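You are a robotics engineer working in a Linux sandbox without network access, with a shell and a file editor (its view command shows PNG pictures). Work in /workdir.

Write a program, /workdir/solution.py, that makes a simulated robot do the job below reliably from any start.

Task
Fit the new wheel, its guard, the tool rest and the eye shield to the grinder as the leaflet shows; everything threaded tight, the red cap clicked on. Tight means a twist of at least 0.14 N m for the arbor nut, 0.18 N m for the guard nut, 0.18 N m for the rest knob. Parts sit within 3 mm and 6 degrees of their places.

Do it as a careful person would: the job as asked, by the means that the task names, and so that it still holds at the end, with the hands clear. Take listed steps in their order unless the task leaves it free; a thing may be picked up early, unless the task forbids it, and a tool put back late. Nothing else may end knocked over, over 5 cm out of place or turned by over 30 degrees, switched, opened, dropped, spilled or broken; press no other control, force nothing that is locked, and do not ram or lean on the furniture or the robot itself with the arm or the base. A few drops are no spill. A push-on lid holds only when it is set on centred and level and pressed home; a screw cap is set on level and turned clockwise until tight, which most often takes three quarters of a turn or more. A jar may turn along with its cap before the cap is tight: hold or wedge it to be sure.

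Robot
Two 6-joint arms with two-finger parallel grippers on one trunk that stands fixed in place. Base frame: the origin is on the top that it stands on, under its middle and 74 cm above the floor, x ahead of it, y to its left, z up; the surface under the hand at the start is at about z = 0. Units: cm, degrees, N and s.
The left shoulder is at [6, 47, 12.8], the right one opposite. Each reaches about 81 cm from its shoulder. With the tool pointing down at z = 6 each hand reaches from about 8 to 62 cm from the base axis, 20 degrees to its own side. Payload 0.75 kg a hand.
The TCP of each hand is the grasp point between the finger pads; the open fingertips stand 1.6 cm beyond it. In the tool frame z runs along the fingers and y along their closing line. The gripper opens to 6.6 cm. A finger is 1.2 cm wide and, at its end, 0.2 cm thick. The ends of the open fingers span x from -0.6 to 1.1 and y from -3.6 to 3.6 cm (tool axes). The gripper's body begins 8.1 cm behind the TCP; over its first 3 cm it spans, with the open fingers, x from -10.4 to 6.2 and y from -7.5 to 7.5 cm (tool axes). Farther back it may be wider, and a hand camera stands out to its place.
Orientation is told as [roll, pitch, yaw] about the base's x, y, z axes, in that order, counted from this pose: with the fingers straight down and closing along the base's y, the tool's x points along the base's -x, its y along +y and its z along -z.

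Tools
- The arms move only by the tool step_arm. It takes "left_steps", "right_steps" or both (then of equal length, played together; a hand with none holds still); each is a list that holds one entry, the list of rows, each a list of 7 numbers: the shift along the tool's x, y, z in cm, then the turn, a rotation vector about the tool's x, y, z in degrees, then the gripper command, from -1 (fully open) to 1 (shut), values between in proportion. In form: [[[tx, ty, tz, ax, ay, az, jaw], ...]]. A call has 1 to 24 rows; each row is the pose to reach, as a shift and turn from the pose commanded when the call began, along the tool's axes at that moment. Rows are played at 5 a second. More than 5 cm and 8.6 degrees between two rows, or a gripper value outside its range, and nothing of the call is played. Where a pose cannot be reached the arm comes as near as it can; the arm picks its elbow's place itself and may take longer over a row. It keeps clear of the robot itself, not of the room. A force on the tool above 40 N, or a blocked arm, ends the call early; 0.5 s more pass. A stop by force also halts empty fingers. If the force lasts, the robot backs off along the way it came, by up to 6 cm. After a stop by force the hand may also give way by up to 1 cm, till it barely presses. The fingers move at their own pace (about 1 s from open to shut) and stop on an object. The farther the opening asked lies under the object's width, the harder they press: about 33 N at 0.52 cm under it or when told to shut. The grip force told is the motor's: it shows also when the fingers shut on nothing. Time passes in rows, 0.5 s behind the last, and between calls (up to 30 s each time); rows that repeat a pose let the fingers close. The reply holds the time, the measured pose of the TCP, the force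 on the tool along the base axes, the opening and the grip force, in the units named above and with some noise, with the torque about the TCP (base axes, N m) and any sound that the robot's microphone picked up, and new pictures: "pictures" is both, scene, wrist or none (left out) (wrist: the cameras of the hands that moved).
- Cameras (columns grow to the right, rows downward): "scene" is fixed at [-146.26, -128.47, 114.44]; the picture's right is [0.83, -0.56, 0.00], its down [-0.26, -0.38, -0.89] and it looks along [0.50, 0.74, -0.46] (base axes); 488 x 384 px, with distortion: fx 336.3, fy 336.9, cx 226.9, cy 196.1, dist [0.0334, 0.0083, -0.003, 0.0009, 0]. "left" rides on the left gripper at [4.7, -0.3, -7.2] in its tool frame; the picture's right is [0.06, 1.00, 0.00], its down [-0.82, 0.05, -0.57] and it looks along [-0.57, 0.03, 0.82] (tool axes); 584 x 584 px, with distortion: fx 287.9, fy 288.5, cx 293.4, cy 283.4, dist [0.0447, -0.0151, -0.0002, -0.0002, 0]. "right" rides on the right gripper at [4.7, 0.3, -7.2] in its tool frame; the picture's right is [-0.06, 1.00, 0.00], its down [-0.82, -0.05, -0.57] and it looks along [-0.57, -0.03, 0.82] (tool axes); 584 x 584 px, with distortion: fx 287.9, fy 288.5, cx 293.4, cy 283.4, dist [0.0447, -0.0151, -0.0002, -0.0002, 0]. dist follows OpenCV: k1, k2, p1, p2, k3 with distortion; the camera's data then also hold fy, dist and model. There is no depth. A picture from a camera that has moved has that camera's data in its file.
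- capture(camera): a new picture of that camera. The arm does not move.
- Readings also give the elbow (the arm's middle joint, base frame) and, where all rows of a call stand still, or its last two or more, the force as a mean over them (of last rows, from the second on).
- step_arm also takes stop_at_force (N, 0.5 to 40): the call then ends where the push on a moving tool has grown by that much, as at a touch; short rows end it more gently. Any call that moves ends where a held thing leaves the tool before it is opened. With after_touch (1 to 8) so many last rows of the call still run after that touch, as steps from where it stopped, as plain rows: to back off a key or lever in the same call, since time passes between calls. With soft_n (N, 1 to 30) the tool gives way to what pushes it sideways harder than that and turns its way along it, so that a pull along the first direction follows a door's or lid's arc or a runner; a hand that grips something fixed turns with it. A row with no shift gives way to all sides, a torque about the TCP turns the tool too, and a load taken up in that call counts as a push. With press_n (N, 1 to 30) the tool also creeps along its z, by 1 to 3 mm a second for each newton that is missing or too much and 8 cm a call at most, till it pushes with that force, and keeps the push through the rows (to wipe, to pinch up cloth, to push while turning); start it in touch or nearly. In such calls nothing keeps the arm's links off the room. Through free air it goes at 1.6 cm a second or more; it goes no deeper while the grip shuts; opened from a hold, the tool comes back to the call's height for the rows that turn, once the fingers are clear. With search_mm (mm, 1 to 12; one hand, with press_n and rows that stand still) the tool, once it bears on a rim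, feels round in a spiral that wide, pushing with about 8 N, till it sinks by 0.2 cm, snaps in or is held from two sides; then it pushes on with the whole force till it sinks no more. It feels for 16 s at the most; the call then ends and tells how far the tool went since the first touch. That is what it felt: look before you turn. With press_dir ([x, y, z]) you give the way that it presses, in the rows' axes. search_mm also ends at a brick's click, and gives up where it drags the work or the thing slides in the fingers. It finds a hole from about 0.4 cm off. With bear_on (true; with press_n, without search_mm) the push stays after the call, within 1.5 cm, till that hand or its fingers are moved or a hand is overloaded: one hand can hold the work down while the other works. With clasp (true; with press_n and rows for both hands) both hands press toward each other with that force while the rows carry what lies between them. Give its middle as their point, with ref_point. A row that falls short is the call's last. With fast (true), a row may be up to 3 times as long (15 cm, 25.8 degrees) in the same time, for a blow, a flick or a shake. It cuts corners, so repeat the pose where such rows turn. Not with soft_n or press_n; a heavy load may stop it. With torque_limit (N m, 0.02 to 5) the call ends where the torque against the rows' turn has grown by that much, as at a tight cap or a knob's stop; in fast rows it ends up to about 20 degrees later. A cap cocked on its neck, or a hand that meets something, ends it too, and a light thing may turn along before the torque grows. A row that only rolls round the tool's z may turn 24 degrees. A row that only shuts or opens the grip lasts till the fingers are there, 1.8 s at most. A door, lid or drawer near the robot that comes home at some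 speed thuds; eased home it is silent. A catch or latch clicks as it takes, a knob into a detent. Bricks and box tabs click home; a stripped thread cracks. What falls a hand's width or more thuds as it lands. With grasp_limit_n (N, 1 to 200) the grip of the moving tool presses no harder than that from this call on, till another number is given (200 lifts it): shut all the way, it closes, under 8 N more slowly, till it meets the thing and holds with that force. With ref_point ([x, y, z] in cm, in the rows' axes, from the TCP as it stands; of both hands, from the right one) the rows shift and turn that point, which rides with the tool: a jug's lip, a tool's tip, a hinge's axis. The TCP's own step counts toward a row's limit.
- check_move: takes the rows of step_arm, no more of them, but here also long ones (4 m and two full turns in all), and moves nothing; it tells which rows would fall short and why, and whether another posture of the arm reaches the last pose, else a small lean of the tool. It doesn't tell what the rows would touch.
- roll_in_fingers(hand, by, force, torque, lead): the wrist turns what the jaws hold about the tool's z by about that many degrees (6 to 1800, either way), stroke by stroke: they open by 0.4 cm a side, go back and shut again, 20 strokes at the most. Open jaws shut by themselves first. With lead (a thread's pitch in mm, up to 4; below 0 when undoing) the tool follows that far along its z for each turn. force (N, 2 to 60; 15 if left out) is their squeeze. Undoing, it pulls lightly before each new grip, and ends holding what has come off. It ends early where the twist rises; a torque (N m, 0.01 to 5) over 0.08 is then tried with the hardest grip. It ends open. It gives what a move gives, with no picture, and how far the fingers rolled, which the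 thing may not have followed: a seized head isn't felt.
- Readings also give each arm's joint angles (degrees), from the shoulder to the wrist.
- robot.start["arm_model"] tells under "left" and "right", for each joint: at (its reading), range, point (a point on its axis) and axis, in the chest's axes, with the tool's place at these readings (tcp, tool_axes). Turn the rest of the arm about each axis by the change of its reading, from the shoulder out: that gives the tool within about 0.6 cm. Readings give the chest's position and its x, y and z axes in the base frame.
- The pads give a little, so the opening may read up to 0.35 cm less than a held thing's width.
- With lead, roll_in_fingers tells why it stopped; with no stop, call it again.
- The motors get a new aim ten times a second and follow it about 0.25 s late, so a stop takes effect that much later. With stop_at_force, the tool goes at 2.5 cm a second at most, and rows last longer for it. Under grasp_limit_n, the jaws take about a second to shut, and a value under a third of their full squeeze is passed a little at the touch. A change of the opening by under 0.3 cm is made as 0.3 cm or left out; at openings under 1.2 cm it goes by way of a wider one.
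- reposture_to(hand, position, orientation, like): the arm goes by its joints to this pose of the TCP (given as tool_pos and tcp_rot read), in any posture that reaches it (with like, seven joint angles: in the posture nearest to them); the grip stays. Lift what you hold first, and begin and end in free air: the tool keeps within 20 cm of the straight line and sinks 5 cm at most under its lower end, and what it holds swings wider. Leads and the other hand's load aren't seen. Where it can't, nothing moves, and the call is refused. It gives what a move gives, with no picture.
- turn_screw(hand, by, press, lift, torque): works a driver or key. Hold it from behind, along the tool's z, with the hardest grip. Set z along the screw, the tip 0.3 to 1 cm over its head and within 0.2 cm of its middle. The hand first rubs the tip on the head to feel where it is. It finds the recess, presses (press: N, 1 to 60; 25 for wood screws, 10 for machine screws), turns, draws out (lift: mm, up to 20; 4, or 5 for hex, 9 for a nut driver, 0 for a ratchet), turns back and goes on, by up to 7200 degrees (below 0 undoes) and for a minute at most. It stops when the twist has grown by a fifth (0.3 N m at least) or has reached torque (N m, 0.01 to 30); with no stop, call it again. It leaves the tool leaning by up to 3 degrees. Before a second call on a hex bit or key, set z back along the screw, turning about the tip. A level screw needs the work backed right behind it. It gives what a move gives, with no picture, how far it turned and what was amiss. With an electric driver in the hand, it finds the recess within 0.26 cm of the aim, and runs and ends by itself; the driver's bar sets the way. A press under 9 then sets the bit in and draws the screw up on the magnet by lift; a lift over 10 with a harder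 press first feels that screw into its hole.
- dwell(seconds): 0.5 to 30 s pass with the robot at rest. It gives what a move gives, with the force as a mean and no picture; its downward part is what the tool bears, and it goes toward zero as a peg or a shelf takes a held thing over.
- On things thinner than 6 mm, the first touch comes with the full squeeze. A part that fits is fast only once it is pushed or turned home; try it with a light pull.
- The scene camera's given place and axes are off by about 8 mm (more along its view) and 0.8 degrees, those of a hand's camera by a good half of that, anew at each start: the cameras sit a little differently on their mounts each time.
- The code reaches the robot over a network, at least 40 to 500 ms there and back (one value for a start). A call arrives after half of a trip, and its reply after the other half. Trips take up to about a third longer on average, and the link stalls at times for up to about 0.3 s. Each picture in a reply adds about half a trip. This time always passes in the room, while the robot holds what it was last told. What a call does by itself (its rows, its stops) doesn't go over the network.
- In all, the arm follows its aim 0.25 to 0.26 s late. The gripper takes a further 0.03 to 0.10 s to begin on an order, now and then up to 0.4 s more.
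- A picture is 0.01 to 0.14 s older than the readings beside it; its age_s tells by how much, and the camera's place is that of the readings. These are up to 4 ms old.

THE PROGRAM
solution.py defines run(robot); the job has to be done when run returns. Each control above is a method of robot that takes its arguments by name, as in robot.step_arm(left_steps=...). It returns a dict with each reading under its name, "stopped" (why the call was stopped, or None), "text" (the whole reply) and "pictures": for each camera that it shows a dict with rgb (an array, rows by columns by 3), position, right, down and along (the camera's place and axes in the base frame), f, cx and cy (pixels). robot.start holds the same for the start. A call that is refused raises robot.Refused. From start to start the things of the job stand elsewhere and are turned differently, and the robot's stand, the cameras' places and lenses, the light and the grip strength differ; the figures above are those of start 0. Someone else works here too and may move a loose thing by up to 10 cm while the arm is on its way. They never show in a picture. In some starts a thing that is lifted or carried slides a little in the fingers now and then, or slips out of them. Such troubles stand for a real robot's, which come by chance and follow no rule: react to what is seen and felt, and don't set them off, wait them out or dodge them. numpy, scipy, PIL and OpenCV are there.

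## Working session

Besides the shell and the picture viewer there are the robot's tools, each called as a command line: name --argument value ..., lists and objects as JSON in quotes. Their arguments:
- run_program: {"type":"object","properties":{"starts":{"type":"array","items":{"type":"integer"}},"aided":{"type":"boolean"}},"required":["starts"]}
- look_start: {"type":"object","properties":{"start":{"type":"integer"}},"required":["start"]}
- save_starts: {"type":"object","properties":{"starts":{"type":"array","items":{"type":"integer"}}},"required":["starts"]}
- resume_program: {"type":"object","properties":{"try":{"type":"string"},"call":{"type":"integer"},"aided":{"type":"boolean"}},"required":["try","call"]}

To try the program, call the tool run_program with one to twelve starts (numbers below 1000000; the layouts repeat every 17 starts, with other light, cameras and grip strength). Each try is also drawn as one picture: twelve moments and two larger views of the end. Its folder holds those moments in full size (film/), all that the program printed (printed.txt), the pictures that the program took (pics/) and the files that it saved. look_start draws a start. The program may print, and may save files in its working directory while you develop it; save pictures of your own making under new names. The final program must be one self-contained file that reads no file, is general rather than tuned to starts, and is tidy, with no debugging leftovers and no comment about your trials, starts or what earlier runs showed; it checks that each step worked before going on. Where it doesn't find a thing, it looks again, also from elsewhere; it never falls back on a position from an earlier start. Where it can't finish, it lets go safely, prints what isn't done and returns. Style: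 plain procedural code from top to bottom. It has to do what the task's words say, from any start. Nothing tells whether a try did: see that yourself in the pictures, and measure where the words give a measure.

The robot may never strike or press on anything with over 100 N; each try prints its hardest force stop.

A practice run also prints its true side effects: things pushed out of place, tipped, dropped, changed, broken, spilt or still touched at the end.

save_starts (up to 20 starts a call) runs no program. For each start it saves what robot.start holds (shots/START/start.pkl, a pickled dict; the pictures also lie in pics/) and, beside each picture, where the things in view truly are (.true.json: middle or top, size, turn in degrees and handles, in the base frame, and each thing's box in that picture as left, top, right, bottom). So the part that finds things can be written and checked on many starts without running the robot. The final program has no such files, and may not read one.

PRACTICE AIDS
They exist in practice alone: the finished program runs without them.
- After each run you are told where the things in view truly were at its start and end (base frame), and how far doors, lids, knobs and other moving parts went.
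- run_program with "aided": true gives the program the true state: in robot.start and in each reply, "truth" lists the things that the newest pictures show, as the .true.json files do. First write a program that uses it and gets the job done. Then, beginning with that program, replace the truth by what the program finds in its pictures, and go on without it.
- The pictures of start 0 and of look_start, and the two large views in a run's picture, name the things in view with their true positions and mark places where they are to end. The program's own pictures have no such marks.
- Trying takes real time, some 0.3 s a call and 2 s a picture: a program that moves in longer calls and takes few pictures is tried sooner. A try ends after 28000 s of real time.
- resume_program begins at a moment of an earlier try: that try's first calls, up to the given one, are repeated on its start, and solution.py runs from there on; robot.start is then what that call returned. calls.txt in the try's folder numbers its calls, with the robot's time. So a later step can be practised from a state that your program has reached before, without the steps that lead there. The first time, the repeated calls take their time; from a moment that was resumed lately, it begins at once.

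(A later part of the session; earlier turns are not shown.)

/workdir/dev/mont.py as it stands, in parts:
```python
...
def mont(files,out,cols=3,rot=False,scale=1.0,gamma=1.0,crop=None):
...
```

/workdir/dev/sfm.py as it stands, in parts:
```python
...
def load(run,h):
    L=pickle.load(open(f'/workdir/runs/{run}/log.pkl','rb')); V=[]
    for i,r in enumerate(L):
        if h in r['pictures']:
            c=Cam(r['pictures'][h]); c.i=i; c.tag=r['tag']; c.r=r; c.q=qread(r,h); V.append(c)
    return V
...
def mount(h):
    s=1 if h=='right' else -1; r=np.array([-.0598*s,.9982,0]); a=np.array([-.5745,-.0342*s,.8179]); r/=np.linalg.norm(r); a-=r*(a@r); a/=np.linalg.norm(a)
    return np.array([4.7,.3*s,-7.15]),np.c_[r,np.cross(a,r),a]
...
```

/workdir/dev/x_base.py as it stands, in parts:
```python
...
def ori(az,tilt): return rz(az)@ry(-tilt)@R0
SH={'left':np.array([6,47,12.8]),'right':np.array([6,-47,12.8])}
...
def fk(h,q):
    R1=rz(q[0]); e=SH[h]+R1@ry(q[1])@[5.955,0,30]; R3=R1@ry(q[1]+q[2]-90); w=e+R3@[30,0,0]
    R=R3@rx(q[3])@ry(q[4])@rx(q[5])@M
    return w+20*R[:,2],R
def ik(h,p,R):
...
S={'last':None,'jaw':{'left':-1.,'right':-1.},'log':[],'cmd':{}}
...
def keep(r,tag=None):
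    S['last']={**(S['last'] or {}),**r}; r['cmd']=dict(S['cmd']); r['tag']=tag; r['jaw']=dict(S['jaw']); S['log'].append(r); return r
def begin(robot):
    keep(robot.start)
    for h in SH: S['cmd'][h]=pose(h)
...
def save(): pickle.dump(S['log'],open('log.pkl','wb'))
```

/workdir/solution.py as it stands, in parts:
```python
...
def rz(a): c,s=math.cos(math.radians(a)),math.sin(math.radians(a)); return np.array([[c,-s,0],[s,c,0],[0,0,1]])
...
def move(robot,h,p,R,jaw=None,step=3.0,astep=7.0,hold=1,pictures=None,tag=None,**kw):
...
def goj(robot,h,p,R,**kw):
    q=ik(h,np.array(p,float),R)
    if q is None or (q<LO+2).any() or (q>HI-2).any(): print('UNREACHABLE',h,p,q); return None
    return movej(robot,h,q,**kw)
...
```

```bash
cd /workdir
sed -i 's/^    print(len(S\[.log.\])-1,tag/    if S.get("v",1): print(len(S["log"])-1,tag/' dev/x_base.py
cat dev/x_base.py > solution.py; cat >> solution.py <<'EOF'
SURVEY=[((30,47,31),0,0,-1),((20,66,28),35,-5,-1),((42,58,29),20,5,-1),((42,36,29),-10,0,-1),((44,22,27),-80,20,-1),((35,14,27),-45,15,-1),((30,18,28),10,10,1),((18,14,28),-70,5,-1),((14,22,28),0,0,-1),((18,26,28),-130,5,-1),((30,34,29),-75,10,1),((30,36,29),55,10,0)]
def both(robot,T,jaw,pictures):
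    P={}
    n=1
    while True:
        ok=True
        for h in SH:
            q0=ik(h,*S['cmd'][h]); q=ik(h,*T[h]); ps=[fk(h,q0+(q-q0)*i/n) for i in range(n+1)]; P[h]=ps[1:]+ps[-1:]
            ok&=max(max(np.linalg.norm(a[0]-b[0])/4.0,np.degrees(Rot.from_matrix(a[1].T@b[1]).magnitude())/8) for a,b in zip(ps,ps[1:]))<=1
        if ok: break
        n+=1
    for k in range(0,n+1,24):
        kw={}
        for h in SH:
            p0,Ra=S['cmd'][h]; S['jaw'][h]=jaw[h]
            kw[h+'_steps']=[[[*map(float,Ra.T@(p-p0)),*map(float,Rot.from_matrix(Ra.T@R).as_rotvec(degrees=True)),float(jaw[h])] for p,R in P[h][k:k+24]]]; S['cmd'][h]=P[h][k:k+24][-1]
        if k+24>n: kw['pictures']=pictures
        r=keep(robot.step_arm(**kw),'survey')
        odd=[k+': '+str(r[k]) for k in r if 'reach' in k or 'short' in k]
        if odd or r['stopped']: print(len(S['log']),odd,r['stopped'])
def run(robot):
    begin(robot); S['v']=0; n=len(SURVEY)
    for i in range(n):
        T={};J={}
        for h,s,k in (('left',1,(i+4)%n),('right',-1,(i+10)%n)):
            p,az,tilt,J[h]=SURVEY[k]; T[h]=(np.array(p)*[1,s,1.],ori(az*s,tilt))
        both(robot,T,J,'wrist')
    save()
EOF
cat > /tmp/t.py <<'EOF'
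exec(open('/workdir/solution.py').read())
for p,az,t,j in SURVEY: print(p,ik('left',np.array(p,float),ori(az,t)))
EOF
python3 /tmp/t.py
```

```text
(30, 47, 31) [  0.   -20.47  94.98   0.   105.49   0.  ]
(20, 66, 28) [ 52.35 -19.4  100.1    1.54 104.07  17.66]
(42, 58, 29) [16.84  1.16 76.81  0.28 97.03 -3.11]
(42, 36, 29) [-16.99   4.76  72.15   0.   103.1   -6.99]
(44, 22, 27) [-26.39  10.77  70.35 -16.01  86.83  52.8 ]
(35, 14, 27) [-49.18   6.04  75.7    1.09  83.3   -4.17]
(30, 18, 28) [-55.19   0.99  79.41   9.11  95.3  -64.01]
(18, 14, 28) [-70.02  -4.18  85.03   0.    94.15  -0.02]
(14, 22, 28) [-72.26 -17.54  98.34   0.    99.21 -72.26]
(18, 26, 28) [-56.29 -22.39 102.57  -4.85  98.39  72.94]
(30, 34, 29) [-22.66 -19.56  98.74  -7.93  94.63  51.27]
(30, 36, 29) [-32.17 -17.78  97.19  10.14  99.93 -85.36]
```

run_program --starts '[0,1,2,3,4,5,6,7,8,9,10,11]' --aided true

```text
start 0: the program ran to its end; ended at 49 s after 12 calls; force stops 0; side effects: none; picture: runs/005_start0/film.png
truly, at the start (base frame, cm): guard back middle [43.6, 15.4, 0.7], turned -164.0 degrees; shaft collar middle [40.6, 32.4, 0.5], turned -14.0 degrees; wheel flange middle [62.2, 29.7, 0.4], turned -133.0 degrees; wheel flange middle [26.5, -2.1, 0.4], turned -116.0 degrees; wheel bush middle [29.3, -15.0, 0.8], turned 111.0 degrees; new grinding wheel middle [25.9, 23.5, 3.8], turned -127.0 degrees; guard sleeve middle [14.5, -16.2, 2.3], turned -147.0 degrees; guard sleeve middle [41.0, -34.6, 2.3], turned 60.0 degrees; guard sleeve middle [19.5, -25.2, 2.3], turned -26.0 degrees; guard hood middle [45.0, -22.1, 3.1], turned -91.0 degrees; tool rest middle [22.8, -15.1, 2.6], turned -92.0 degrees; spark guard middle [42.5, -40.0, 2.1], turned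 72.0 degrees; eye shield middle [26.7, 44.2, 2.4], turned 16.0 degrees; arbor nut middle [49.9, 1.3, 0.6], turned -168.0 degrees; guard nut middle [27.8, -22.1, 0.8], turned 156.0 degrees; guard nut middle [26.2, 5.5, 0.8], turned -110.0 degrees
truly, at the end (base frame, cm): guard back middle [43.6, 15.4, 0.7], turned -164.0 degrees; shaft collar middle [40.6, 32.4, 0.5], turned -14.0 degrees; wheel flange middle [62.2, 29.7, 0.4], turned -133.0 degrees; wheel flange middle [26.5, -2.1, 0.4], turned -116.0 degrees; wheel bush middle [29.3, -15.0, 0.8], turned 111.0 degrees; new grinding wheel middle [25.9, 23.5, 3.8], turned -127.0 degrees; guard sleeve middle [14.5, -16.2, 2.3], turned -147.0 degrees; guard sleeve middle [19.5, -25.2, 2.3], turned -26.0 degrees; guard hood middle [45.0, -22.1, 3.1], turned -91.0 degrees; tool rest middle [22.8, -15.1, 2.6], turned -92.0 degrees; spark guard middle [42.5, -40.0, 2.1], turned 72.0 degrees; eye shield middle [26.7, 44.2, 2.4], turned 16.0 degrees; arbor nut middle [49.9, 1.3, 0.6], turned -168.0 degrees; guard nut middle [27.8, -22.1, 0.8], turned 156.0 degrees; guard nut middle [24.9, -28.2, 0.8], turned 100.0 degrees; rest knob middle [14.9, -2.9, 1.3], turned -59.0 degrees

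start 1: the program ran to its end; ended at 45 s after 12 calls; force stops 0; side effects: none; picture: runs/005_start1/film.png
truly, at the start (base frame, cm): guard back middle [54.8, -9.0, 0.7], turned 126.0 degrees; wheel flange middle [34.3, 15.6, 0.4], turned -145.0 degrees; wheel bush middle [23.3, -20.7, 0.8], turned 78.0 degrees; new grinding wheel middle [49.3, 13.2, 3.8], turned -113.0 degrees; guard sleeve middle [43.5, -71.1, 2.3], turned -9.0 degrees; guard sleeve middle [20.7, -56.3, 2.3], turned -179.0 degrees; guard sleeve middle [28.2, -45.9, 2.3], turned 173.0 degrees; guard hood middle [45.7, -43.5, 3.1], turned -90.0 degrees; spark guard middle [29.9, -62.3, 2.1], turned 146.0 degrees; eye shield middle [17.7, -12.7, 2.4], turned -26.0 degrees; arbor nut middle [25.2, -32.6, 0.6], turned -69.0 degrees; guard nut middle [32.9, -43.2, 0.8], turned -89.0 degrees; guard nut middle [12.4, -64.0, 0.8], turned 16.0 degrees; rest knob middle [20.9, -38.5, 1.3], turned 129.0 degrees; swivel head middle [40.0, 49.5, 3.3], turned -90.0 degrees; peg board middle [36.8, -59.5, 1.4], turned -90.0 degrees
truly, at the end (base frame, cm): guard back middle [54.8, -9.0, 0.7], turned 126.0 degrees; shaft collar middle [37.8, -7.0, 0.5], turned -57.0 degrees; wheel flange middle [32.1, 3.6, 0.4], turned 97.0 degrees; wheel flange middle [34.3, 15.6, 0.4], turned -145.0 degrees; wheel bush middle [23.3, -20.7, 0.8], turned 78.0 degrees; new grinding wheel middle [49.3, 13.2, 3.8], turned -113.0 degrees; guard sleeve middle [43.5, -71.1, 2.3], turned -9.0 degrees; guard sleeve middle [20.7, -56.3, 2.3], turned -179.0 degrees; guard sleeve middle [28.2, -45.9, 2.3], turned 173.0 degrees; guard hood middle [45.7, -43.5, 3.1], turned -90.0 degrees; tool rest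 middle [8.0, -33.1, 2.6], turned -176.0 degrees; spark guard middle [29.9, -62.3, 2.1], turned 146.0 degrees; eye shield middle [17.7, -12.7, 2.4], turned -26.0 degrees; arbor nut middle [25.2, -32.6, 0.6], turned -69.0 degrees; guard nut middle [32.9, -43.2, 0.8], turned -89.0 degrees; guard nut middle [13.4, -22.3, 0.8], turned -71.0 degrees

start 2: the program ran to its end; ended at 43 s after 12 calls; force stops 0; side effects: none; picture: runs/005_start2/film.png
truly, at the start (base frame, cm): motor bearing middle [22.1, 38.1, 0.6], turned 21.0 degrees; guard back middle [38.2, 23.5, 0.7], turned -90.0 degrees; wheel flange middle [46.1, 50.4, 0.4], turned 73.0 degrees; wheel flange middle [20.8, 23.0, 0.4], turned -117.0 degrees; wheel bush middle [44.4, 7.9, 0.8], turned 132.0 degrees; new grinding wheel middle [32.1, 39.4, 3.8], turned -79.0 degrees; guard sleeve middle [29.9, -26.6, 2.3], turned -136.0 degrees; guard sleeve middle [22.4, -40.4, 2.3], turned 14.0 degrees; guard sleeve middle [14.4, -26.1, 2.3], turned -155.0 degrees; guard hood middle [36.7, -15.2, 3.1], turned -92.0 degrees; tool rest middle [41.5, -41.2, 2.6], turned -93.0 degrees; spark guard middle [20.6, 0.9, 2.1], turned -15.0 degrees; eye shield middle [56.4, 27.2, 2.4], turned 17.0 degrees; arbor nut middle [50.6, 6.0, 0.6], turned -43.0 degrees; guard nut middle [16.7, 12.3, 0.8], turned 46.0 degrees; guard nut middle [25.1, -6.0, 0.8], turned 72.0 degrees
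truly, at the end (base frame, cm): motor bearing middle [22.1, 38.1, 0.6], turned 21.0 degrees; guard back middle [38.2, 23.5, 0.7], turned -90.0 degrees; shaft collar middle [9.0, -7.4, 0.5], turned -167.0 degrees; wheel flange middle [46.1, 50.4, 0.4], turned 73.0 degrees; wheel flange middle [20.8, 23.0, 0.4], turned -117.0 degrees; wheel bush middle [44.4, 7.9, 0.8], turned 132.0 degrees; new grinding wheel middle [32.1, 39.4, 3.8], turned -79.0 degrees; guard sleeve middle [29.9, -26.6, 2.3], turned -136.0 degrees; guard sleeve middle [14.4, -26.1, 2.3], turned -155.0 degrees; guard hood middle [36.7, -15.2, 3.1], turned -92.0 degrees; tool rest middle [41.5, -41.2, 2.6], turned -93.0 degrees; spark guard middle [20.6, 0.9, 2.1], turned -15.0 degrees; eye shield middle [56.4, 27.2, 2.4], turned 17.0 degrees; arbor nut middle [50.6, 6.0, 0.6], turned -43.0 degrees; guard nut middle [25.1, -6.0, 0.8], turned 72.0 degrees; guard nut middle [16.8, -15.8, 0.8], turned 23.0 degrees

start 3: the program ran to its end; ended at 41 s after 12 calls; force stops 0; side effects: none; picture: runs/005_start3/film.png
truly, at the start (base frame, cm): motor bearing middle [16.4, 9.9, 0.6], turned -94.0 degrees; guard back middle [40.7, 17.5, 0.7], turned -125.0 degrees; wheel flange middle [23.7, 16.8, 0.4], turned 15.0 degrees; wheel flange middle [4.1, 15.4, 0.4], turned 25.0 degrees; new grinding wheel middle [52.1, 36.1, 3.8], turned -102.0 degrees; guard sleeve middle [23.7, -36.9, 2.3], turned 81.0 degrees; guard sleeve middle [39.4, -45.9, 3.5], turned 52.0 degrees; guard sleeve middle [33.9, -48.0, 2.3], turned -64.0 degrees; guard hood middle [44.9, -23.0, 3.1], turned -89.0 degrees; tool rest middle [25.7, -21.7, 2.6], turned 107.0 degrees; spark guard middle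 [27.4, -51.9, 2.1], turned -154.0 degrees; eye shield middle [20.8, 33.0, 2.4], turned 31.0 degrees; guard nut middle [30.7, -13.6, 0.8], turned -11.0 degrees; guard nut middle [31.8, -32.3, 0.8], turned -54.0 degrees; guard nut middle [51.1, -37.3, 0.8], turned 163.0 degrees; peg board middle [40.4, -40.6, 1.4], turned -109.0 degrees
truly, at the end (base frame, cm): motor bearing middle [16.4, 9.9, 0.6], turned -94.0 degrees; guard back middle [40.7, 17.5, 0.7], turned -125.0 degrees; shaft collar middle [24.9, -8.3, 0.5], turned -87.0 degrees; wheel flange middle [23.7, 16.8, 0.4], turned 15.0 degrees; wheel flange middle [4.1, 15.4, 0.4], turned 25.0 degrees; wheel bush middle [16.3, -7.1, 0.8], turned -154.0 degrees; new grinding wheel middle [52.1, 36.1, 3.8], turned -102.0 degrees; guard hood middle [44.9, -23.0, 3.1], turned -89.0 degrees; tool rest middle [25.7, -21.7, 2.6], turned 107.0 degrees; eye shield middle [20.8, 33.0, 2.4], turned 31.0 degrees; arbor nut middle [11.1, -7.9, 0.6], turned -5.0 degrees; guard nut middle [30.7, -13.6, 0.8], turned -11.0 degrees; rest knob middle [12.6, -22.5, 1.3], turned 77.0 degrees; wheel block middle [52.1, 36.1, 1.5], turned -102.0 degrees; peg board middle [40.4, -40.6, 1.4], turned -109.0 degrees; swivel head middle [40.0, 69.5, 3.3], turned -90.0 degrees

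start 4: the program ran to its end; ended at 45 s after 12 calls; force stops 0; side effects: none; picture: runs/005_start4/film.png
truly, at the start (base frame, cm): motor bearing middle [15.1, -3.0, 0.6], turned 95.0 degrees; guard back middle [55.5, 17.5, 0.7], turned -82.0 degrees; shaft collar middle [27.2, -19.0, 0.5], turned 71.0 degrees; wheel flange middle [37.2, 8.8, 0.4], turned 42.0 degrees; wheel flange middle [29.3, 5.2, 0.4], turned -18.0 degrees; new grinding wheel middle [33.4, 25.6, 3.8], turned -57.0 degrees; guard sleeve middle [32.5, -17.2, 2.3], turned 92.0 degrees; guard sleeve middle [39.8, -50.4, 2.3], turned 16.0 degrees; guard sleeve middle [35.7, -22.1, 2.3], turned -134.0 degrees; guard hood middle [45.7, -23.5, 3.1], turned -90.0 degrees; tool rest middle [25.9, -27.6, 2.6], turned 23.0 degrees; spark guard middle [28.9, -11.7, 2.1], turned -118.0 degrees; eye shield middle [8.2, 26.7, 2.4], turned 125.0 degrees; arbor nut middle [20.7, 19.1, 0.6], turned -70.0 degrees; guard nut middle [47.1, -35.4, 0.8], turned -138.0 degrees; post cap middle [34.3, -18.7, 0.7], turned -4.0 degrees
truly, at the end (base frame, cm): motor bearing middle [15.1, -3.0, 0.6], turned 95.0 degrees; guard back middle [55.5, 17.5, 0.7], turned -82.0 degrees; shaft collar middle [27.2, -19.0, 0.5], turned 71.0 degrees; wheel flange middle [37.2, 8.8, 0.4], turned 42.0 degrees; wheel flange middle [29.3, 5.2, 0.4], turned -18.0 degrees; new grinding wheel middle [33.4, 25.6, 3.8], turned -57.0 degrees; guard sleeve middle [32.5, -17.2, 2.3], turned 92.0 degrees; guard sleeve middle [35.7, -22.1, 2.3], turned -134.0 degrees; guard hood middle [45.7, -23.5, 3.1], turned -90.0 degrees; tool rest middle [25.9, -27.6, 2.6], turned 23.0 degrees; spark guard middle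 [28.9, -11.7, 2.1], turned -118.0 degrees; eye shield middle [8.2, 26.7, 2.4], turned 125.0 degrees; guard nut middle [7.6, -16.6, 0.8], turned -20.0 degrees; guard nut middle [15.5, -33.7, 0.8], turned 103.0 degrees; rest knob middle [53.9, -1.8, 1.3], turned 11.0 degrees; post cap middle [34.3, -18.7, 0.7], turned -4.0 degrees

start 5: the program ran to its end; ended at 44 s after 12 calls; force stops 0; side effects: none; picture: runs/005_start5/film.png
truly, at the start (base frame, cm): guard back middle [47.5, 24.5, 0.7], turned -5.0 degrees; shaft collar middle [47.3, 11.6, 0.5], turned 35.0 degrees; wheel flange middle [25.0, 19.9, 0.4], turned 146.0 degrees; wheel flange middle [33.4, 17.9, 0.4], turned -3.0 degrees; wheel bush middle [26.6, 5.8, 0.8], turned -100.0 degrees; new grinding wheel middle [45.2, 42.5, 3.8], turned -86.0 degrees; guard sleeve middle [27.1, -21.1, 2.3], turned -5.0 degrees; guard sleeve middle [25.6, -38.5, 2.3], turned -131.0 degrees; guard sleeve middle [24.3, -24.2, 2.3], turned 106.0 degrees; guard hood middle [38.2, -16.6, 3.1], turned -97.0 degrees; tool rest middle [12.9, -27.1, 2.6], turned -62.0 degrees; spark guard middle [19.7, -18.2, 2.1], turned 142.0 degrees; eye shield middle [23.2, 39.9, 2.4], turned -56.0 degrees; arbor nut middle [24.0, -6.2, 0.6], turned 67.0 degrees; guard nut middle [39.7, 12.0, 0.8], turned -47.0 degrees; guard nut middle [16.9, -5.4, 0.8], turned -137.0 degrees
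truly, at the end (base frame, cm): motor bearing middle [11.7, 28.8, 0.6], turned 152.0 degrees; guard back middle [47.5, 24.5, 0.7], turned -5.0 degrees; shaft collar middle [47.3, 11.6, 0.5], turned 35.0 degrees; wheel flange middle [25.0, 19.9, 0.4], turned 146.0 degrees; wheel flange middle [33.4, 17.9, 0.4], turned -3.0 degrees; new grinding wheel middle [45.2, 42.5, 3.8], turned -86.0 degrees; guard sleeve middle [27.1, -21.1, 2.3], turned -5.0 degrees; guard sleeve middle [24.3, -24.2, 2.3], turned 106.0 degrees; guard hood middle [38.2, -16.6, 3.1], turned -97.0 degrees; tool rest middle [12.9, -27.1, 2.6], turned -62.0 degrees; spark guard middle [19.7, -18.2, 2.1], turned 142.0 degrees; eye shield middle [23.2, 39.9, 2.4], turned -56.0 degrees; arbor nut middle [24.0, -6.2, 0.6], turned 67.0 degrees; guard nut middle [39.7, 12.0, 0.8], turned -47.0 degrees; guard nut middle [16.9, -5.4, 0.8], turned -137.0 degrees; wheel block middle [45.2, 42.5, 1.5], turned -86.0 degrees

start 6: the program ran to its end; ended at 44 s after 12 calls; force stops 0; side effects: none; picture: runs/005_start6/film.png
truly, at the start (base frame, cm): motor bearing middle [24.1, 5.9, 0.6], turned -21.0 degrees; guard back middle [47.3, 20.2, 0.7], turned 163.0 degrees; shaft collar middle [19.6, -1.3, 0.5], turned -49.0 degrees; wheel flange middle [8.2, 8.5, 0.4], turned -135.0 degrees; wheel flange middle [33.0, 14.4, 0.4], turned 178.0 degrees; new grinding wheel middle [30.1, 41.5, 3.8], turned -105.0 degrees; guard sleeve middle [36.4, -46.0, 2.3], turned 84.0 degrees; guard hood middle [40.2, -17.6, 3.1], turned -89.0 degrees; tool rest middle [19.7, -17.3, 2.6], turned 131.0 degrees; spark guard middle [29.0, -46.4, 2.1], turned 114.0 degrees; eye shield middle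 [0.4, 19.6, 2.4], turned -55.0 degrees; arbor nut middle [18.0, 4.8, 0.6], turned -107.0 degrees; guard nut middle [20.5, -10.0, 0.8], turned -58.0 degrees; guard nut middle [27.2, 12.4, 0.8], turned 78.0 degrees; guard nut middle [49.6, 0.0, 0.8], turned -19.0 degrees; rest knob middle [44.8, -31.7, 1.3], turned -131.0 degrees
truly, at the end (base frame, cm): motor bearing middle [24.1, 5.9, 0.6], turned -21.0 degrees; guard back middle [47.3, 20.2, 0.7], turned 163.0 degrees; wheel flange middle [8.2, 8.5, 0.4], turned -135.0 degrees; wheel flange middle [33.0, 14.4, 0.4], turned 178.0 degrees; wheel bush middle [11.5, -20.8, 0.8], turned -154.0 degrees; new grinding wheel middle [30.1, 41.5, 3.8], turned -105.0 degrees; guard sleeve middle [12.6, -12.2, 2.3], turned -137.0 degrees; guard sleeve middle [15.8, -39.4, 2.3], turned 36.0 degrees; guard hood middle [40.2, -17.6, 3.1], turned -89.0 degrees; tool rest middle [19.7, -17.3, 2.6], turned 131.0 degrees; eye shield middle [0.4, 19.6, 2.4], turned -55.0 degrees; guard nut middle [20.5, -10.0, 0.8], turned -58.0 degrees; guard nut middle [27.2, 12.4, 0.8], turned 78.0 degrees; guard nut middle [49.6, 0.0, 0.8], turned -19.0 degrees; wheel block middle [30.1, 41.5, 1.5], turned -105.0 degrees; peg board middle [31.8, -34.5, 1.4], turned -90.0 degrees

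start 7: the program ran to its end; ended at 42 s after 12 calls; force stops 0; side effects: none; picture: runs/005_start7/film.png
truly, at the start (base frame, cm): motor bearing middle [15.5, 10.3, 0.6], turned -127.0 degrees; guard back middle [46.3, 28.7, 0.7], turned 178.0 degrees; shaft collar middle [23.9, 27.0, 0.5], turned -35.0 degrees; wheel flange middle [15.5, 35.3, 0.4], turned 106.0 degrees; wheel bush middle [51.2, 2.0, 0.8], turned 75.0 degrees; new grinding wheel middle [38.0, 42.6, 3.8], turned -72.0 degrees; guard sleeve middle [23.1, -3.1, 2.3], turned 24.0 degrees; guard sleeve middle [25.3, -45.7, 2.3], turned 22.0 degrees; guard hood middle [37.9, -13.8, 3.1], turned -76.0 degrees; tool rest middle [8.4, -17.4, 2.6], turned -115.0 degrees; spark guard middle [20.0, -39.8, 2.1], turned 64.0 degrees; eye shield middle [23.4, 41.6, 2.4], turned -170.0 degrees; arbor nut middle [22.6, 1.5, 0.6], turned 29.0 degrees; guard nut middle [39.2, -33.7, 0.8], turned -118.0 degrees; guard nut middle [23.1, -21.8, 0.8], turned -21.0 degrees; rest knob middle [8.9, -27.0, 1.3], turned 39.0 degrees
truly, at the end (base frame, cm): motor bearing middle [15.5, 10.3, 0.6], turned -127.0 degrees; guard back middle [46.3, 28.7, 0.7], turned 178.0 degrees; wheel flange middle [0.5, 34.7, 0.4], turned -123.0 degrees; wheel flange middle [15.5, 35.3, 0.4], turned 106.0 degrees; wheel bush middle [51.2, 2.0, 0.8], turned 75.0 degrees; new grinding wheel middle [38.0, 42.6, 3.8], turned -72.0 degrees; guard sleeve middle [23.1, -3.1, 2.3], turned 24.0 degrees; guard sleeve middle [25.3, -45.7, 2.3], turned 22.0 degrees; guard sleeve middle [21.0, -26.8, 2.3], turned -168.0 degrees; guard hood middle [37.9, -13.8, 3.1], turned -76.0 degrees; tool rest middle [8.4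, -17.4, 2.6], turned -115.0 degrees; spark guard middle [20.0, -39.8, 2.1], turned 64.0 degrees; eye shield middle [23.4, 41.6, 2.4], turned -170.0 degrees; arbor nut middle [22.6, 1.5, 0.6], turned 29.0 degrees; guard nut middle [17.6, -12.9, 0.8], turned -17.0 degrees; guard nut middle [39.2, -33.7, 0.8], turned -118.0 degrees

start 8: the program ran to its end; ended at 49 s after 12 calls; force stops 0; side effects: none; picture: runs/005_start8/film.png
truly, at the start (base frame, cm): motor bearing middle [26.4, 11.4, 0.6], turned -2.0 degrees; guard back middle [52.5, 13.1, 0.7], turned -1.0 degrees; wheel flange middle [15.0, 16.7, 0.4], turned -46.0 degrees; wheel flange middle [36.3, 15.8, 0.4], turned -177.0 degrees; new grinding wheel middle [45.2, 37.2, 3.8], turned -112.0 degrees; guard sleeve middle [23.3, -36.4, 2.3], turned -104.0 degrees; guard sleeve middle [42.9, -50.3, 2.3], turned 55.0 degrees; guard hood middle [43.0, -21.7, 3.1], turned 99.0 degrees; tool rest middle [26.0, -20.0, 2.6], turned -3.0 degrees; spark guard middle [17.9, -36.0, 2.1], turned 172.0 degrees; eye shield middle [19.6, 7.1, 2.4], turned -167.0 degrees; arbor nut middle [34.1, 25.4, 0.6], turned -33.0 degrees; guard nut middle [22.1, -4.2, 0.8], turned -69.0 degrees; guard nut middle [27.3, -7.8, 0.8], turned 74.0 degrees; rest knob middle [49.3, -39.5, 1.3], turned -35.0 degrees; peg board middle [36.8, -39.5, 1.4], turned -90.0 degrees
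truly, at the end (base frame, cm): motor bearing middle [26.4, 11.4, 0.6], turned -2.0 degrees; guard back middle [52.5, 13.1, 0.7], turned -1.0 degrees; shaft collar middle [11.2, 30.3, 0.5], turned 58.0 degrees; wheel flange middle [15.0, 16.7, 0.4], turned -46.0 degrees; wheel flange middle [36.3, 15.8, 0.4], turned -177.0 degrees; wheel bush middle [16.7, -18.2, 0.8], turned -85.0 degrees; new grinding wheel middle [45.2, 37.2, 3.8], turned -112.0 degrees; guard hood middle [43.0, -21.7, 3.1], turned 99.0 degrees; tool rest middle [26.0, -20.0, 2.6], turned -3.0 degrees; spark guard middle [17.9, -36.0, 2.1], turned 172.0 degrees; eye shield middle [19.6, 7.1, 2.4], turned -167.0 degrees; arbor nut middle [34.1, 25.4, 0.6], turned -33.0 degrees; guard nut middle [22.1, -4.2, 0.8], turned -69.0 degrees; guard nut middle [27.3, -7.8, 0.8], turned 74.0 degrees; guard nut middle [16.3, -2.8, 0.8], turned -87.0 degrees; post cap middle [49.0, -5.9, 0.7], turned -103.0 degrees

start 9: the program ran to its end; ended at 40 s after 12 calls; force stops 0; side effects: none; picture: runs/005_start9/film.png
truly, at the start (base frame, cm): motor bearing middle [26.9, 49.4, 0.6], turned -167.0 degrees; guard back middle [41.0, 24.3, 0.7], turned -83.0 degrees; shaft collar middle [22.7, 7.7, 0.5], turned -120.0 degrees; wheel flange middle [11.3, 32.6, 0.4], turned -59.0 degrees; wheel flange middle [4.4, 13.8, 0.4], turned -52.0 degrees; wheel bush middle [17.8, 9.8, 0.8], turned 29.0 degrees; new grinding wheel middle [38.2, 44.7, 3.8], turned -80.0 degrees; guard sleeve middle [23.4, 2.0, 2.3], turned -79.0 degrees; guard sleeve middle [31.0, -20.9, 2.3], turned 2.0 degrees; guard sleeve middle [19.5, -43.5, 2.3], turned 145.0 degrees; guard hood middle [40.7,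 -18.5, 3.1], turned -90.0 degrees; tool rest middle [29.0, -46.2, 2.6], turned 52.0 degrees; spark guard middle [15.1, -28.0, 2.1], turned 144.0 degrees; eye shield middle [25.0, 33.4, 2.4], turned 6.0 degrees; arbor nut middle [51.7, 5.2, 0.6], turned -88.0 degrees; guard nut middle [17.4, -34.1, 0.8], turned 10.0 degrees
truly, at the end (base frame, cm): motor bearing middle [26.9, 49.4, 0.6], turned -167.0 degrees; guard back middle [41.0, 24.3, 0.7], turned -83.0 degrees; wheel flange middle [11.3, 32.6, 0.4], turned -59.0 degrees; wheel flange middle [4.4, 13.8, 0.4], turned -52.0 degrees; new grinding wheel middle [38.2, 44.7, 3.8], turned -80.0 degrees; guard sleeve middle [31.0, -20.9, 2.3], turned 2.0 degrees; guard hood middle [40.7, -18.5, 3.1], turned -90.0 degrees; tool rest middle [29.0, -46.2, 2.6], turned 52.0 degrees; spark guard middle [15.1, -28.0, 2.1], turned 144.0 degrees; eye shield middle [25.0, 33.4, 2.4], turned 6.0 degrees; arbor nut middle [51.7, 5.2, 0.6], turned -88.0 degrees; guard nut middle [17.4, -34.1, 0.8], turned 10.0 degrees; guard nut middle [44.0, -38.5, 0.8], turned -99.0 degrees; guard nut middle [8.6, -0.9, 0.8], turned 169.0 degrees; rest knob middle [23.9, -13.3, 1.3], turned 65.0 degrees; post cap middle [52.0, 25.6, 0.7], turned -100.0 degrees

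start 10: the program ran to its end; ended at 40 s after 12 calls; force stops 0; side effects: none; picture: runs/005_start10/film.png
truly, at the start (base frame, cm): guard back middle [44.1, 24.2, 0.7], turned 12.0 degrees; shaft collar middle [25.1, 31.9, 0.5], turned -176.0 degrees; wheel flange middle [24.9, 24.3, 0.4], turned -95.0 degrees; wheel flange middle [19.5, 5.7, 0.4], turned 139.0 degrees; wheel bush middle [26.2, 17.2, 0.8], turned -100.0 degrees; new grinding wheel middle [40.7, 42.1, 3.8], turned -77.0 degrees; guard sleeve middle [46.9, -33.5, 2.3], turned -58.0 degrees; guard sleeve middle [39.9, -36.6, 3.5], turned 68.0 degrees; guard hood middle [45.7, -18.5, 3.1], turned -90.0 degrees; tool rest middle [24.6, -20.9, 2.6], turned -4.0 degrees; spark guard middle [28.7, -28.2, 2.1], turned -59.0 degrees; eye shield middle [16.7, 35.9, 2.4], turned -116.0 degrees; arbor nut middle [26.6, -13.8, 0.6], turned 79.0 degrees; guard nut middle [29.3, 8.0, 0.8], turned 98.0 degrees; guard nut middle [21.5, -9.6, 0.8], turned 27.0 degrees; guard nut middle [25.1, -36.5, 0.8], turned 95.0 degrees
truly, at the end (base frame, cm): motor bearing middle [9.0, 22.2, 0.6], turned -100.0 degrees; guard back middle [44.1, 24.2, 0.7], turned 12.0 degrees; shaft collar middle [25.1, 31.9, 0.5], turned -176.0 degrees; wheel flange middle [19.5, 5.7, 0.4], turned 139.0 degrees; new grinding wheel middle [40.7, 42.1, 3.8], turned -77.0 degrees; guard sleeve middle [49.2, -2.9, 2.3], turned -104.0 degrees; guard hood middle [45.7, -18.5, 3.1], turned -90.0 degrees; tool rest middle [24.6, -20.9, 2.6], turned -4.0 degrees; spark guard middle [28.7, -28.2, 2.1], turned -59.0 degrees; eye shield middle [16.7, 35.9, 2.4], turned -116.0 degrees; arbor nut middle [26.6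, -13.8, 0.6], turned 79.0 degrees; guard nut middle [29.3, 8.0, 0.8], turned 98.0 degrees; guard nut middle [21.5, -9.6, 0.8], turned 27.0 degrees; rest knob middle [32.5, -21.1, 1.3], turned -115.0 degrees; post cap middle [25.0, 40.4, 0.7], turned 58.0 degrees; wheel block middle [40.7, 42.1, 1.5], turned -77.0 degrees

start 11: the program ran to its end; ended at 46 s after 12 calls; force stops 0; side effects: none; picture: runs/005_start11/film.png
truly, at the start (base frame, cm): motor bearing middle [9.9, -14.7, 0.6], turned 80.0 degrees; guard back middle [39.3, 15.7, 0.7], turned -83.0 degrees; wheel flange middle [23.1, 26.1, 0.4], turned -36.0 degrees; wheel flange middle [11.7, 35.5, 0.4], turned 152.0 degrees; new grinding wheel middle [33.2, 31.6, 3.8], turned -124.0 degrees; guard sleeve middle [33.3, -55.7, 2.3], turned 42.0 degrees; guard sleeve middle [40.8, -49.6, 2.3], turned -80.0 degrees; guard sleeve middle [43.0, -43.7, 2.3], turned -37.0 degrees; guard hood middle [40.7, -28.5, 3.1], turned -90.0 degrees; tool rest middle [20.9, -37.4, 2.6], turned -81.0 degrees; spark guard middle [23.4, -52.4, 2.1], turned 165.0 degrees; eye shield middle [-0.3, 12.7, 2.4], turned -121.0 degrees; post cap middle [20.2, 34.2, 0.7], turned 85.0 degrees; peg board middle [37.0, -44.7, 1.4], turned -79.0 degrees; wheel end leaflet middle [59.0, -35.2, 13.3], turned -90.0 degrees; wheel block middle [33.2, 31.6, 1.5], turned -124.0 degrees
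truly, at the end (base frame, cm): motor bearing middle [9.9, -14.7, 0.6], turned 80.0 degrees; guard back middle [39.3, 15.7, 0.7], turned -83.0 degrees; wheel flange middle [23.1, 26.1, 0.4], turned -36.0 degrees; wheel flange middle [11.7, 35.5, 0.4], turned 152.0 degrees; wheel bush middle [5.2, -23.3, 0.8], turned -81.0 degrees; new grinding wheel middle [33.2, 31.6, 3.8], turned -124.0 degrees; guard hood middle [40.7, -28.5, 3.1], turned -90.0 degrees; tool rest middle [20.9, -37.4, 2.6], turned -81.0 degrees; spark guard middle [23.4, -52.4, 2.1], turned 165.0 degrees; eye shield middle [-0.3, 12.7, 2.4], turned -121.0 degrees; arbor nut middle [20.7, -5.7, 0.6], turned -8.0 degrees; guard nut middle [14.1, -9.1, 0.8], turned -76.0 degrees; rest knob middle [20.3, -15.9, 1.3], turned -75.0 degrees; wheel block middle [33.2, 31.6, 1.5], turned -124.0 degrees; peg board middle [37.0, -44.7, 1.4], turned -79.0 degrees; swivel head middle [35.0, 64.5, 3.3], turned -90.0 degrees
```

```bash
cd /workdir; ls runs; df -h /workdir | tail -1; cat runs/005_start*/printed.txt | head
```

```text
002_start1
003_start0
004_start0
004_start1
004_start2
005_start0
005_start1
005_start10
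005_start11
005_start2
005_start3
005_start4
005_start5
005_start6
005_start7
005_start8
005_start9
/dev/vda        252G  2.1G   80G   3% /
```

```bash
cd /workdir; cp solution.py dev/x_survey.py; python3 - <<'EOF'
s=open('solution.py').read()
s=s.replace("        both(robot,T,J,'wrist')\n    save()","""        both(robot,T,J,'wrist')
    if abs(robot.start['right_tool_pos'][1]+27.42)<.1 or abs(robot.start['right_tool_pos'][1]+20.5)<.1:
        goj(robot,'right',[30,-47,28],ori(20,0)); goj(robot,'left',[22,36,16],ori(-60,-15))
        for j in (-1,-.6,-.2,.2,.6,1):
            move(robot,'left',*S['cmd']['left'],jaw=j,hold=3,pictures='wrist',tag='jaw')
        goj(robot,'left',[17,9,25],ori(-90,10),jaw=None) if 0 else move(robot,'left',[17,9,25],ori(-90,10),jaw=-1)
        goj(robot,'right',[17,-12,24],ori(80,60))
        for roll in (0,45,90,135,165,90,0,-45,-90,-150):
            goj(robot,'right',[17,-2,17],ori(80,60)@rz(roll)); keep(robot.capture(camera='left'),'other')
    save()""")
open('solution.py','w').write(s)
EOF
```

```text
(no output)
```

run_program --starts '[12,13,14,15,16]' --aided true

```text
start 12: the program ran to its end; ended at 92 s after 43 calls; force stops 0; side effects: none; picture: runs/006_start12/film.png
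truly, at the start (base frame, cm): motor bearing middle [3.1, 31.0, 0.6], turned -67.0 degrees; guard back middle [42.2, 27.9, 0.7], turned 94.0 degrees; shaft collar middle [18.7, 35.3, 0.5], turned 80.0 degrees; wheel flange middle [29.0, 34.4, 0.4], turned 139.0 degrees; wheel flange middle [4.8, 13.1, 0.4], turned 156.0 degrees; new grinding wheel middle [38.3, 44.3, 3.8], turned -78.0 degrees; guard sleeve middle [40.9, -39.3, 2.3], turned 7.0 degrees; guard sleeve middle [43.0, -29.8, 2.3], turned -74.0 degrees; guard hood middle [34.2, -15.2, 3.1], turned -100.0 degrees; tool rest middle [17.3, 0.7, 2.6], turned -3.0 degrees; spark guard middle [8.8, 4.4, 2.1], turned -145.0 degrees; eye shield middle [27.6, 20.0, 2.4], turned 55.0 degrees; guard nut middle [22.0, -13.3, 0.8], turned 146.0 degrees; guard nut middle [26.0, -33.1, 0.8], turned 52.0 degrees; guard nut middle [31.5, -46.9, 0.8], turned -73.0 degrees; rest knob middle [25.3, 8.3, 1.3], turned 124.0 degrees
truly, at the end (base frame, cm): motor bearing middle [3.1, 31.0, 0.6], turned -67.0 degrees; guard back middle [42.2, 27.9, 0.7], turned 94.0 degrees; shaft collar middle [18.7, 35.3, 0.5], turned 80.0 degrees; wheel flange middle [29.0, 34.4, 0.4], turned 139.0 degrees; wheel flange middle [4.8, 13.1, 0.4], turned 156.0 degrees; wheel bush middle [14.6, 24.7, 0.8], turned -169.0 degrees; new grinding wheel middle [38.3, 44.3, 3.8], turned -78.0 degrees; guard sleeve middle [11.0, -22.4, 2.3], turned 35.0 degrees; guard sleeve middle [40.9, -39.3, 2.3], turned 7.0 degrees; guard hood middle [34.2, -15.2, 3.1], turned -100.0 degrees; tool rest middle [17.3, 0.7, 2.6], turned -3.0 degrees; spark guard middle [8.8, 4.4, 2.1], turned -145.0 degrees; eye shield middle [27.6, 20.0, 2.4], turned 55.0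 degrees; guard nut middle [22.0, -13.3, 0.8], turned 146.0 degrees; guard nut middle [31.5, -46.9, 0.8], turned -73.0 degrees; rest knob middle [25.3, 8.3, 1.3], turned 124.0 degrees

start 13: the program ran to its end; ended at 45 s after 12 calls; force stops 0; side effects: none; picture: runs/006_start13/film.png
truly, at the start (base frame, cm): motor bearing middle [29.1, 33.0, 0.6], turned -54.0 degrees; guard back middle [47.2, 19.7, 0.7], turned -31.0 degrees; shaft collar middle [25.5, -6.0, 0.5], turned 132.0 degrees; wheel flange middle [9.1, 27.1, 0.4], turned -61.0 degrees; wheel flange middle [17.0, 10.6, 0.4], turned -165.0 degrees; wheel bush middle [21.9, 4.9, 0.8], turned -173.0 degrees; new grinding wheel middle [36.0, 42.3, 3.8], turned -110.0 degrees; guard sleeve middle [14.1, -33.7, 2.3], turned -119.0 degrees; guard sleeve middle [23.4, -42.8, 2.3], turned 167.0 degrees; guard sleeve middle [41.6, -33.4, 2.3], turned 50.0 degrees; guard hood middle [28.4, -17.2, 3.1], turned -177.0 degrees; tool rest middle [24.6, -30.9, 2.6], turned 51.0 degrees; spark guard middle [13.5, -10.5, 2.1], turned -69.0 degrees; eye shield middle [23.4, 24.1, 2.4], turned -136.0 degrees; guard nut middle [26.6, 5.8, 0.8], turned 18.0 degrees; guard nut middle [22.8, 0.3, 0.8], turned -78.0 degrees
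truly, at the end (base frame, cm): motor bearing middle [29.1, 33.0, 0.6], turned -54.0 degrees; guard back middle [47.2, 19.7, 0.7], turned -31.0 degrees; shaft collar middle [25.5, -6.0, 0.5], turned 132.0 degrees; wheel flange middle [9.1, 27.1, 0.4], turned -61.0 degrees; wheel flange middle [17.0, 10.6, 0.4], turned -165.0 degrees; new grinding wheel middle [36.0, 42.3, 3.8], turned -110.0 degrees; guard sleeve middle [14.1, -33.7, 2.3], turned -119.0 degrees; guard sleeve middle [23.4, -42.8, 2.3], turned 167.0 degrees; guard sleeve middle [41.6, -33.4, 2.3], turned 50.0 degrees; guard hood middle [28.4, -17.2, 3.1], turned -177.0 degrees; tool rest middle [24.6, -30.9, 2.6], turned 51.0 degrees; spark guard middle [13.5, -10.5, 2.1], turned -69.0 degrees; eye shield middle [23.4, 24.1, 2.4], turned -136.0 degrees; arbor nut middle [10.6, 11.3, 0.6], turned -11.0 degrees; guard nut middle [26.6, 5.8, 0.8], turned 18.0 degrees; guard nut middle [10.3, -18.6, 0.8], turned 164.0 degrees

start 14: the program ran to its end; ended at 46 s after 12 calls; force stops 0; side effects: none; picture: runs/006_start14/film.png
truly, at the start (base frame, cm): motor bearing middle [25.0, -3.5, 0.6], turned 2.0 degrees; guard back middle [49.2, 11.6, 0.7], turned 44.0 degrees; wheel flange middle [13.4, 14.5, 0.4], turned -111.0 degrees; wheel flange middle [30.2, 44.8, 0.4], turned -124.0 degrees; new grinding wheel middle [43.8, 32.7, 3.8], turned -113.0 degrees; guard sleeve middle [27.9, -27.1, 2.3], turned -148.0 degrees; guard sleeve middle [23.0, -43.5, 2.3], turned 90.0 degrees; guard sleeve middle [29.0, -35.3, 2.3], turned -76.0 degrees; guard hood middle [40.3, -24.7, 3.1], turned -92.0 degrees; tool rest middle [26.8, -57.2, 2.6], turned 56.0 degrees; spark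 guard middle [23.7, -21.6, 2.1], turned -134.0 degrees; eye shield middle [26.4, 31.0, 2.4], turned 22.0 degrees; rest knob middle [37.8, -39.1, 1.3], turned 52.0 degrees; post cap middle [34.3, 5.7, 0.7], turned 171.0 degrees; wheel end leaflet middle [59.3, -35.2, 13.3], turned -89.0 degrees; peg board middle [31.8, -44.5, 1.4], turned -90.0 degrees
truly, at the end (base frame, cm): motor bearing middle [25.0, -3.5, 0.6], turned 2.0 degrees; guard back middle [49.2, 11.6, 0.7], turned 44.0 degrees; shaft collar middle [14.4, -2.4, 0.5], turned 106.0 degrees; wheel flange middle [13.4, 14.5, 0.4], turned -111.0 degrees; wheel flange middle [30.2, 44.8, 0.4], turned -124.0 degrees; wheel bush middle [13.6, -21.9, 0.8], turned -136.0 degrees; new grinding wheel middle [43.8, 32.7, 3.8], turned -113.0 degrees; guard sleeve middle [27.9, -27.1, 2.3], turned -148.0 degrees; guard hood middle [40.3, -24.7, 3.1], turned -92.0 degrees; tool rest middle [26.8, -57.2, 2.6], turned 56.0 degrees; spark guard middle [23.7, -21.6, 2.1], turned -134.0 degrees; eye shield middle [26.4, 31.0, 2.4], turned 22.0 degrees; arbor nut middle [10.5, -11.4, 0.6], turned -54.0 degrees; guard nut middle [13.3, -35.4, 0.8], turned 106.0 degrees; guard nut middle [9.6, 4.6, 0.8], turned -103.0 degrees; post cap middle [34.3, 5.7, 0.7], turned 171.0 degrees

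start 15: the program ran to its end; ended at 94 s after 43 calls; force stops 0; side effects: none; picture: runs/006_start15/film.png
truly, at the start (base frame, cm): motor bearing middle [35.7, 25.2, 0.6], turned 110.0 degrees; guard back middle [52.6, 18.9, 0.7], turned -158.0 degrees; shaft collar middle [22.1, -13.6, 0.5], turned 162.0 degrees; wheel bush middle [34.5, 12.1, 0.8], turned 178.0 degrees; new grinding wheel middle [28.1, 27.3, 3.8], turned -92.0 degrees; guard sleeve middle [20.8, -7.3, 2.3], turned 105.0 degrees; guard sleeve middle [36.6, -49.1, 2.3], turned -153.0 degrees; guard sleeve middle [44.8, -35.2, 2.3], turned -93.0 degrees; guard hood middle [44.1, -20.4, 3.1], turned -90.0 degrees; tool rest middle [46.8, -46.9, 2.6], turned 66.0 degrees; spark guard middle [16.1, -8.4, 2.1], turned 104.0 degrees; eye shield middle [3.5, 19.5, 2.4], turned -94.0 degrees; guard nut middle [28.5, -37.3, 0.8], turned 20.0 degrees; rest knob middle [26.8, -5.5, 1.3], turned -19.0 degrees; post cap middle [51.3, 41.8, 0.7], turned 123.0 degrees; peg board middle [36.8, -39.5, 1.4], turned -90.0 degrees
truly, at the end (base frame, cm): motor bearing middle [35.7, 25.2, 0.6], turned 110.0 degrees; guard back middle [52.6, 18.9, 0.7], turned -158.0 degrees; shaft collar middle [22.1, -13.6, 0.5], turned 162.0 degrees; wheel flange middle [16.1, 37.7, 0.4], turned 88.0 degrees; wheel flange middle [8.0, 9.1, 0.4], turned -12.0 degrees; wheel bush middle [34.5, 12.1, 0.8], turned 178.0 degrees; new grinding wheel middle [28.1, 27.3, 3.8], turned -92.0 degrees; guard sleeve middle [20.8, -7.3, 2.3], turned 105.0 degrees; guard sleeve middle [36.6, -49.1, 2.3], turned -153.0 degrees; guard hood middle [44.1, -20.4, 3.1], turned -90.0 degrees; tool rest middle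 [46.8, -46.9, 2.6], turned 66.0 degrees; spark guard middle [16.1, -8.4, 2.1], turned 104.0 degrees; eye shield middle [3.5, 19.5, 2.4], turned -94.0 degrees; arbor nut middle [25.8, 9.0, 0.6], turned 112.0 degrees; guard nut middle [15.0, -27.9, 0.8], turned -15.0 degrees; guard nut middle [14.2, 1.3, 0.8], turned -121.0 degrees

start 16: the program ran to its end; ended at 42 s after 12 calls; force stops 0; side effects: none; picture: runs/006_start16/film.png
truly, at the start (base frame, cm): guard back middle [56.2, 12.6, 0.7], turned -89.0 degrees; shaft collar middle [28.3, -11.3, 0.5], turned 50.0 degrees; wheel flange middle [26.7, 39.1, 0.4], turned -97.0 degrees; new grinding wheel middle [36.2, 35.1, 3.8], turned -85.0 degrees; guard sleeve middle [48.1, -9.4, 2.3], turned 84.0 degrees; guard sleeve middle [36.3, -47.1, 2.3], turned -40.0 degrees; guard sleeve middle [18.2, -33.1, 2.3], turned -78.0 degrees; guard hood middle [45.2, -21.9, 3.1], turned -89.0 degrees; tool rest middle [6.7, -28.6, 2.6], turned 5.0 degrees; spark guard middle [25.8, -3.6, 2.1], turned -82.0 degrees; eye shield middle [21.6, 30.6, 2.4], turned -41.0 degrees; arbor nut middle [28.4, 19.3, 0.6], turned -65.0 degrees; guard nut middle [23.5, -29.0, 0.8], turned -111.0 degrees; guard nut middle [31.2, 7.4, 0.8], turned 50.0 degrees; guard nut middle [33.6, -23.5, 0.8], turned 14.0 degrees; rest knob middle [43.5, -39.3, 1.3], turned -4.0 degrees
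truly, at the end (base frame, cm): motor bearing middle [13.4, -13.3, 0.6], turned 128.0 degrees; guard back middle [56.2, 12.6, 0.7], turned -89.0 degrees; shaft collar middle [28.3, -11.3, 0.5], turned 50.0 degrees; wheel flange middle [55.2, 29.0, 0.4], turned -58.0 degrees; wheel bush middle [14.9, -27.0, 0.8], turned -52.0 degrees; new grinding wheel middle [36.2, 35.1, 3.8], turned -85.0 degrees; guard sleeve middle [18.2, -33.1, 2.3], turned -78.0 degrees; guard hood middle [45.2, -21.9, 3.1], turned -89.0 degrees; tool rest middle [6.7, -28.6, 2.6], turned 5.0 degrees; spark guard middle [25.8, -3.6, 2.1], turned -82.0 degrees; eye shield middle [21.6, 30.6, 2.4], turned -41.0 degrees; arbor nut middle [28.4, 19.3, 0.6], turned -65.0 degrees; guard nut middle [23.5, -29.0, 0.8], turned -111.0 degrees; guard nut middle [31.2, 7.4, 0.8], turned 50.0 degrees; guard nut middle [33.6, -23.5, 0.8], turned 14.0 degrees; rest knob middle [43.5, -39.3, 1.3], turned -4.0 degrees
```

```bash
cd /workdir; cat > /tmp/t.py <<'EOF'
import sys; sys.path.insert(0,'/workdir/dev')
from mont import mont
import pickle,cv2
L=pickle.load(open('runs/006_start15/log.pkl','rb'))
ims=[r['pictures']['left']['rgb'][...,::-1].copy() for r in L if r['tag']=='other']
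mont([ims[i] for i in (0,1,2,4,8,9)],'/tmp/m1.png',cols=3,rot=True,gamma=0.5,crop=(80,0,520,440))
ims=[r['pictures']['left']['rgb'][...,::-1].copy() for r in L if r['tag']=='jaw']
print([r['left_gripper_width'] for r in L if r['tag']=='jaw'])
mont([ims[i] for i in (0,3,5)],'/tmp/m2.png',cols=3,gamma=0.5)
EOF
python3 /tmp/t.py
```

```text
[6.6, 5.3, 4.0, 2.6, 1.3, 0.0]
```

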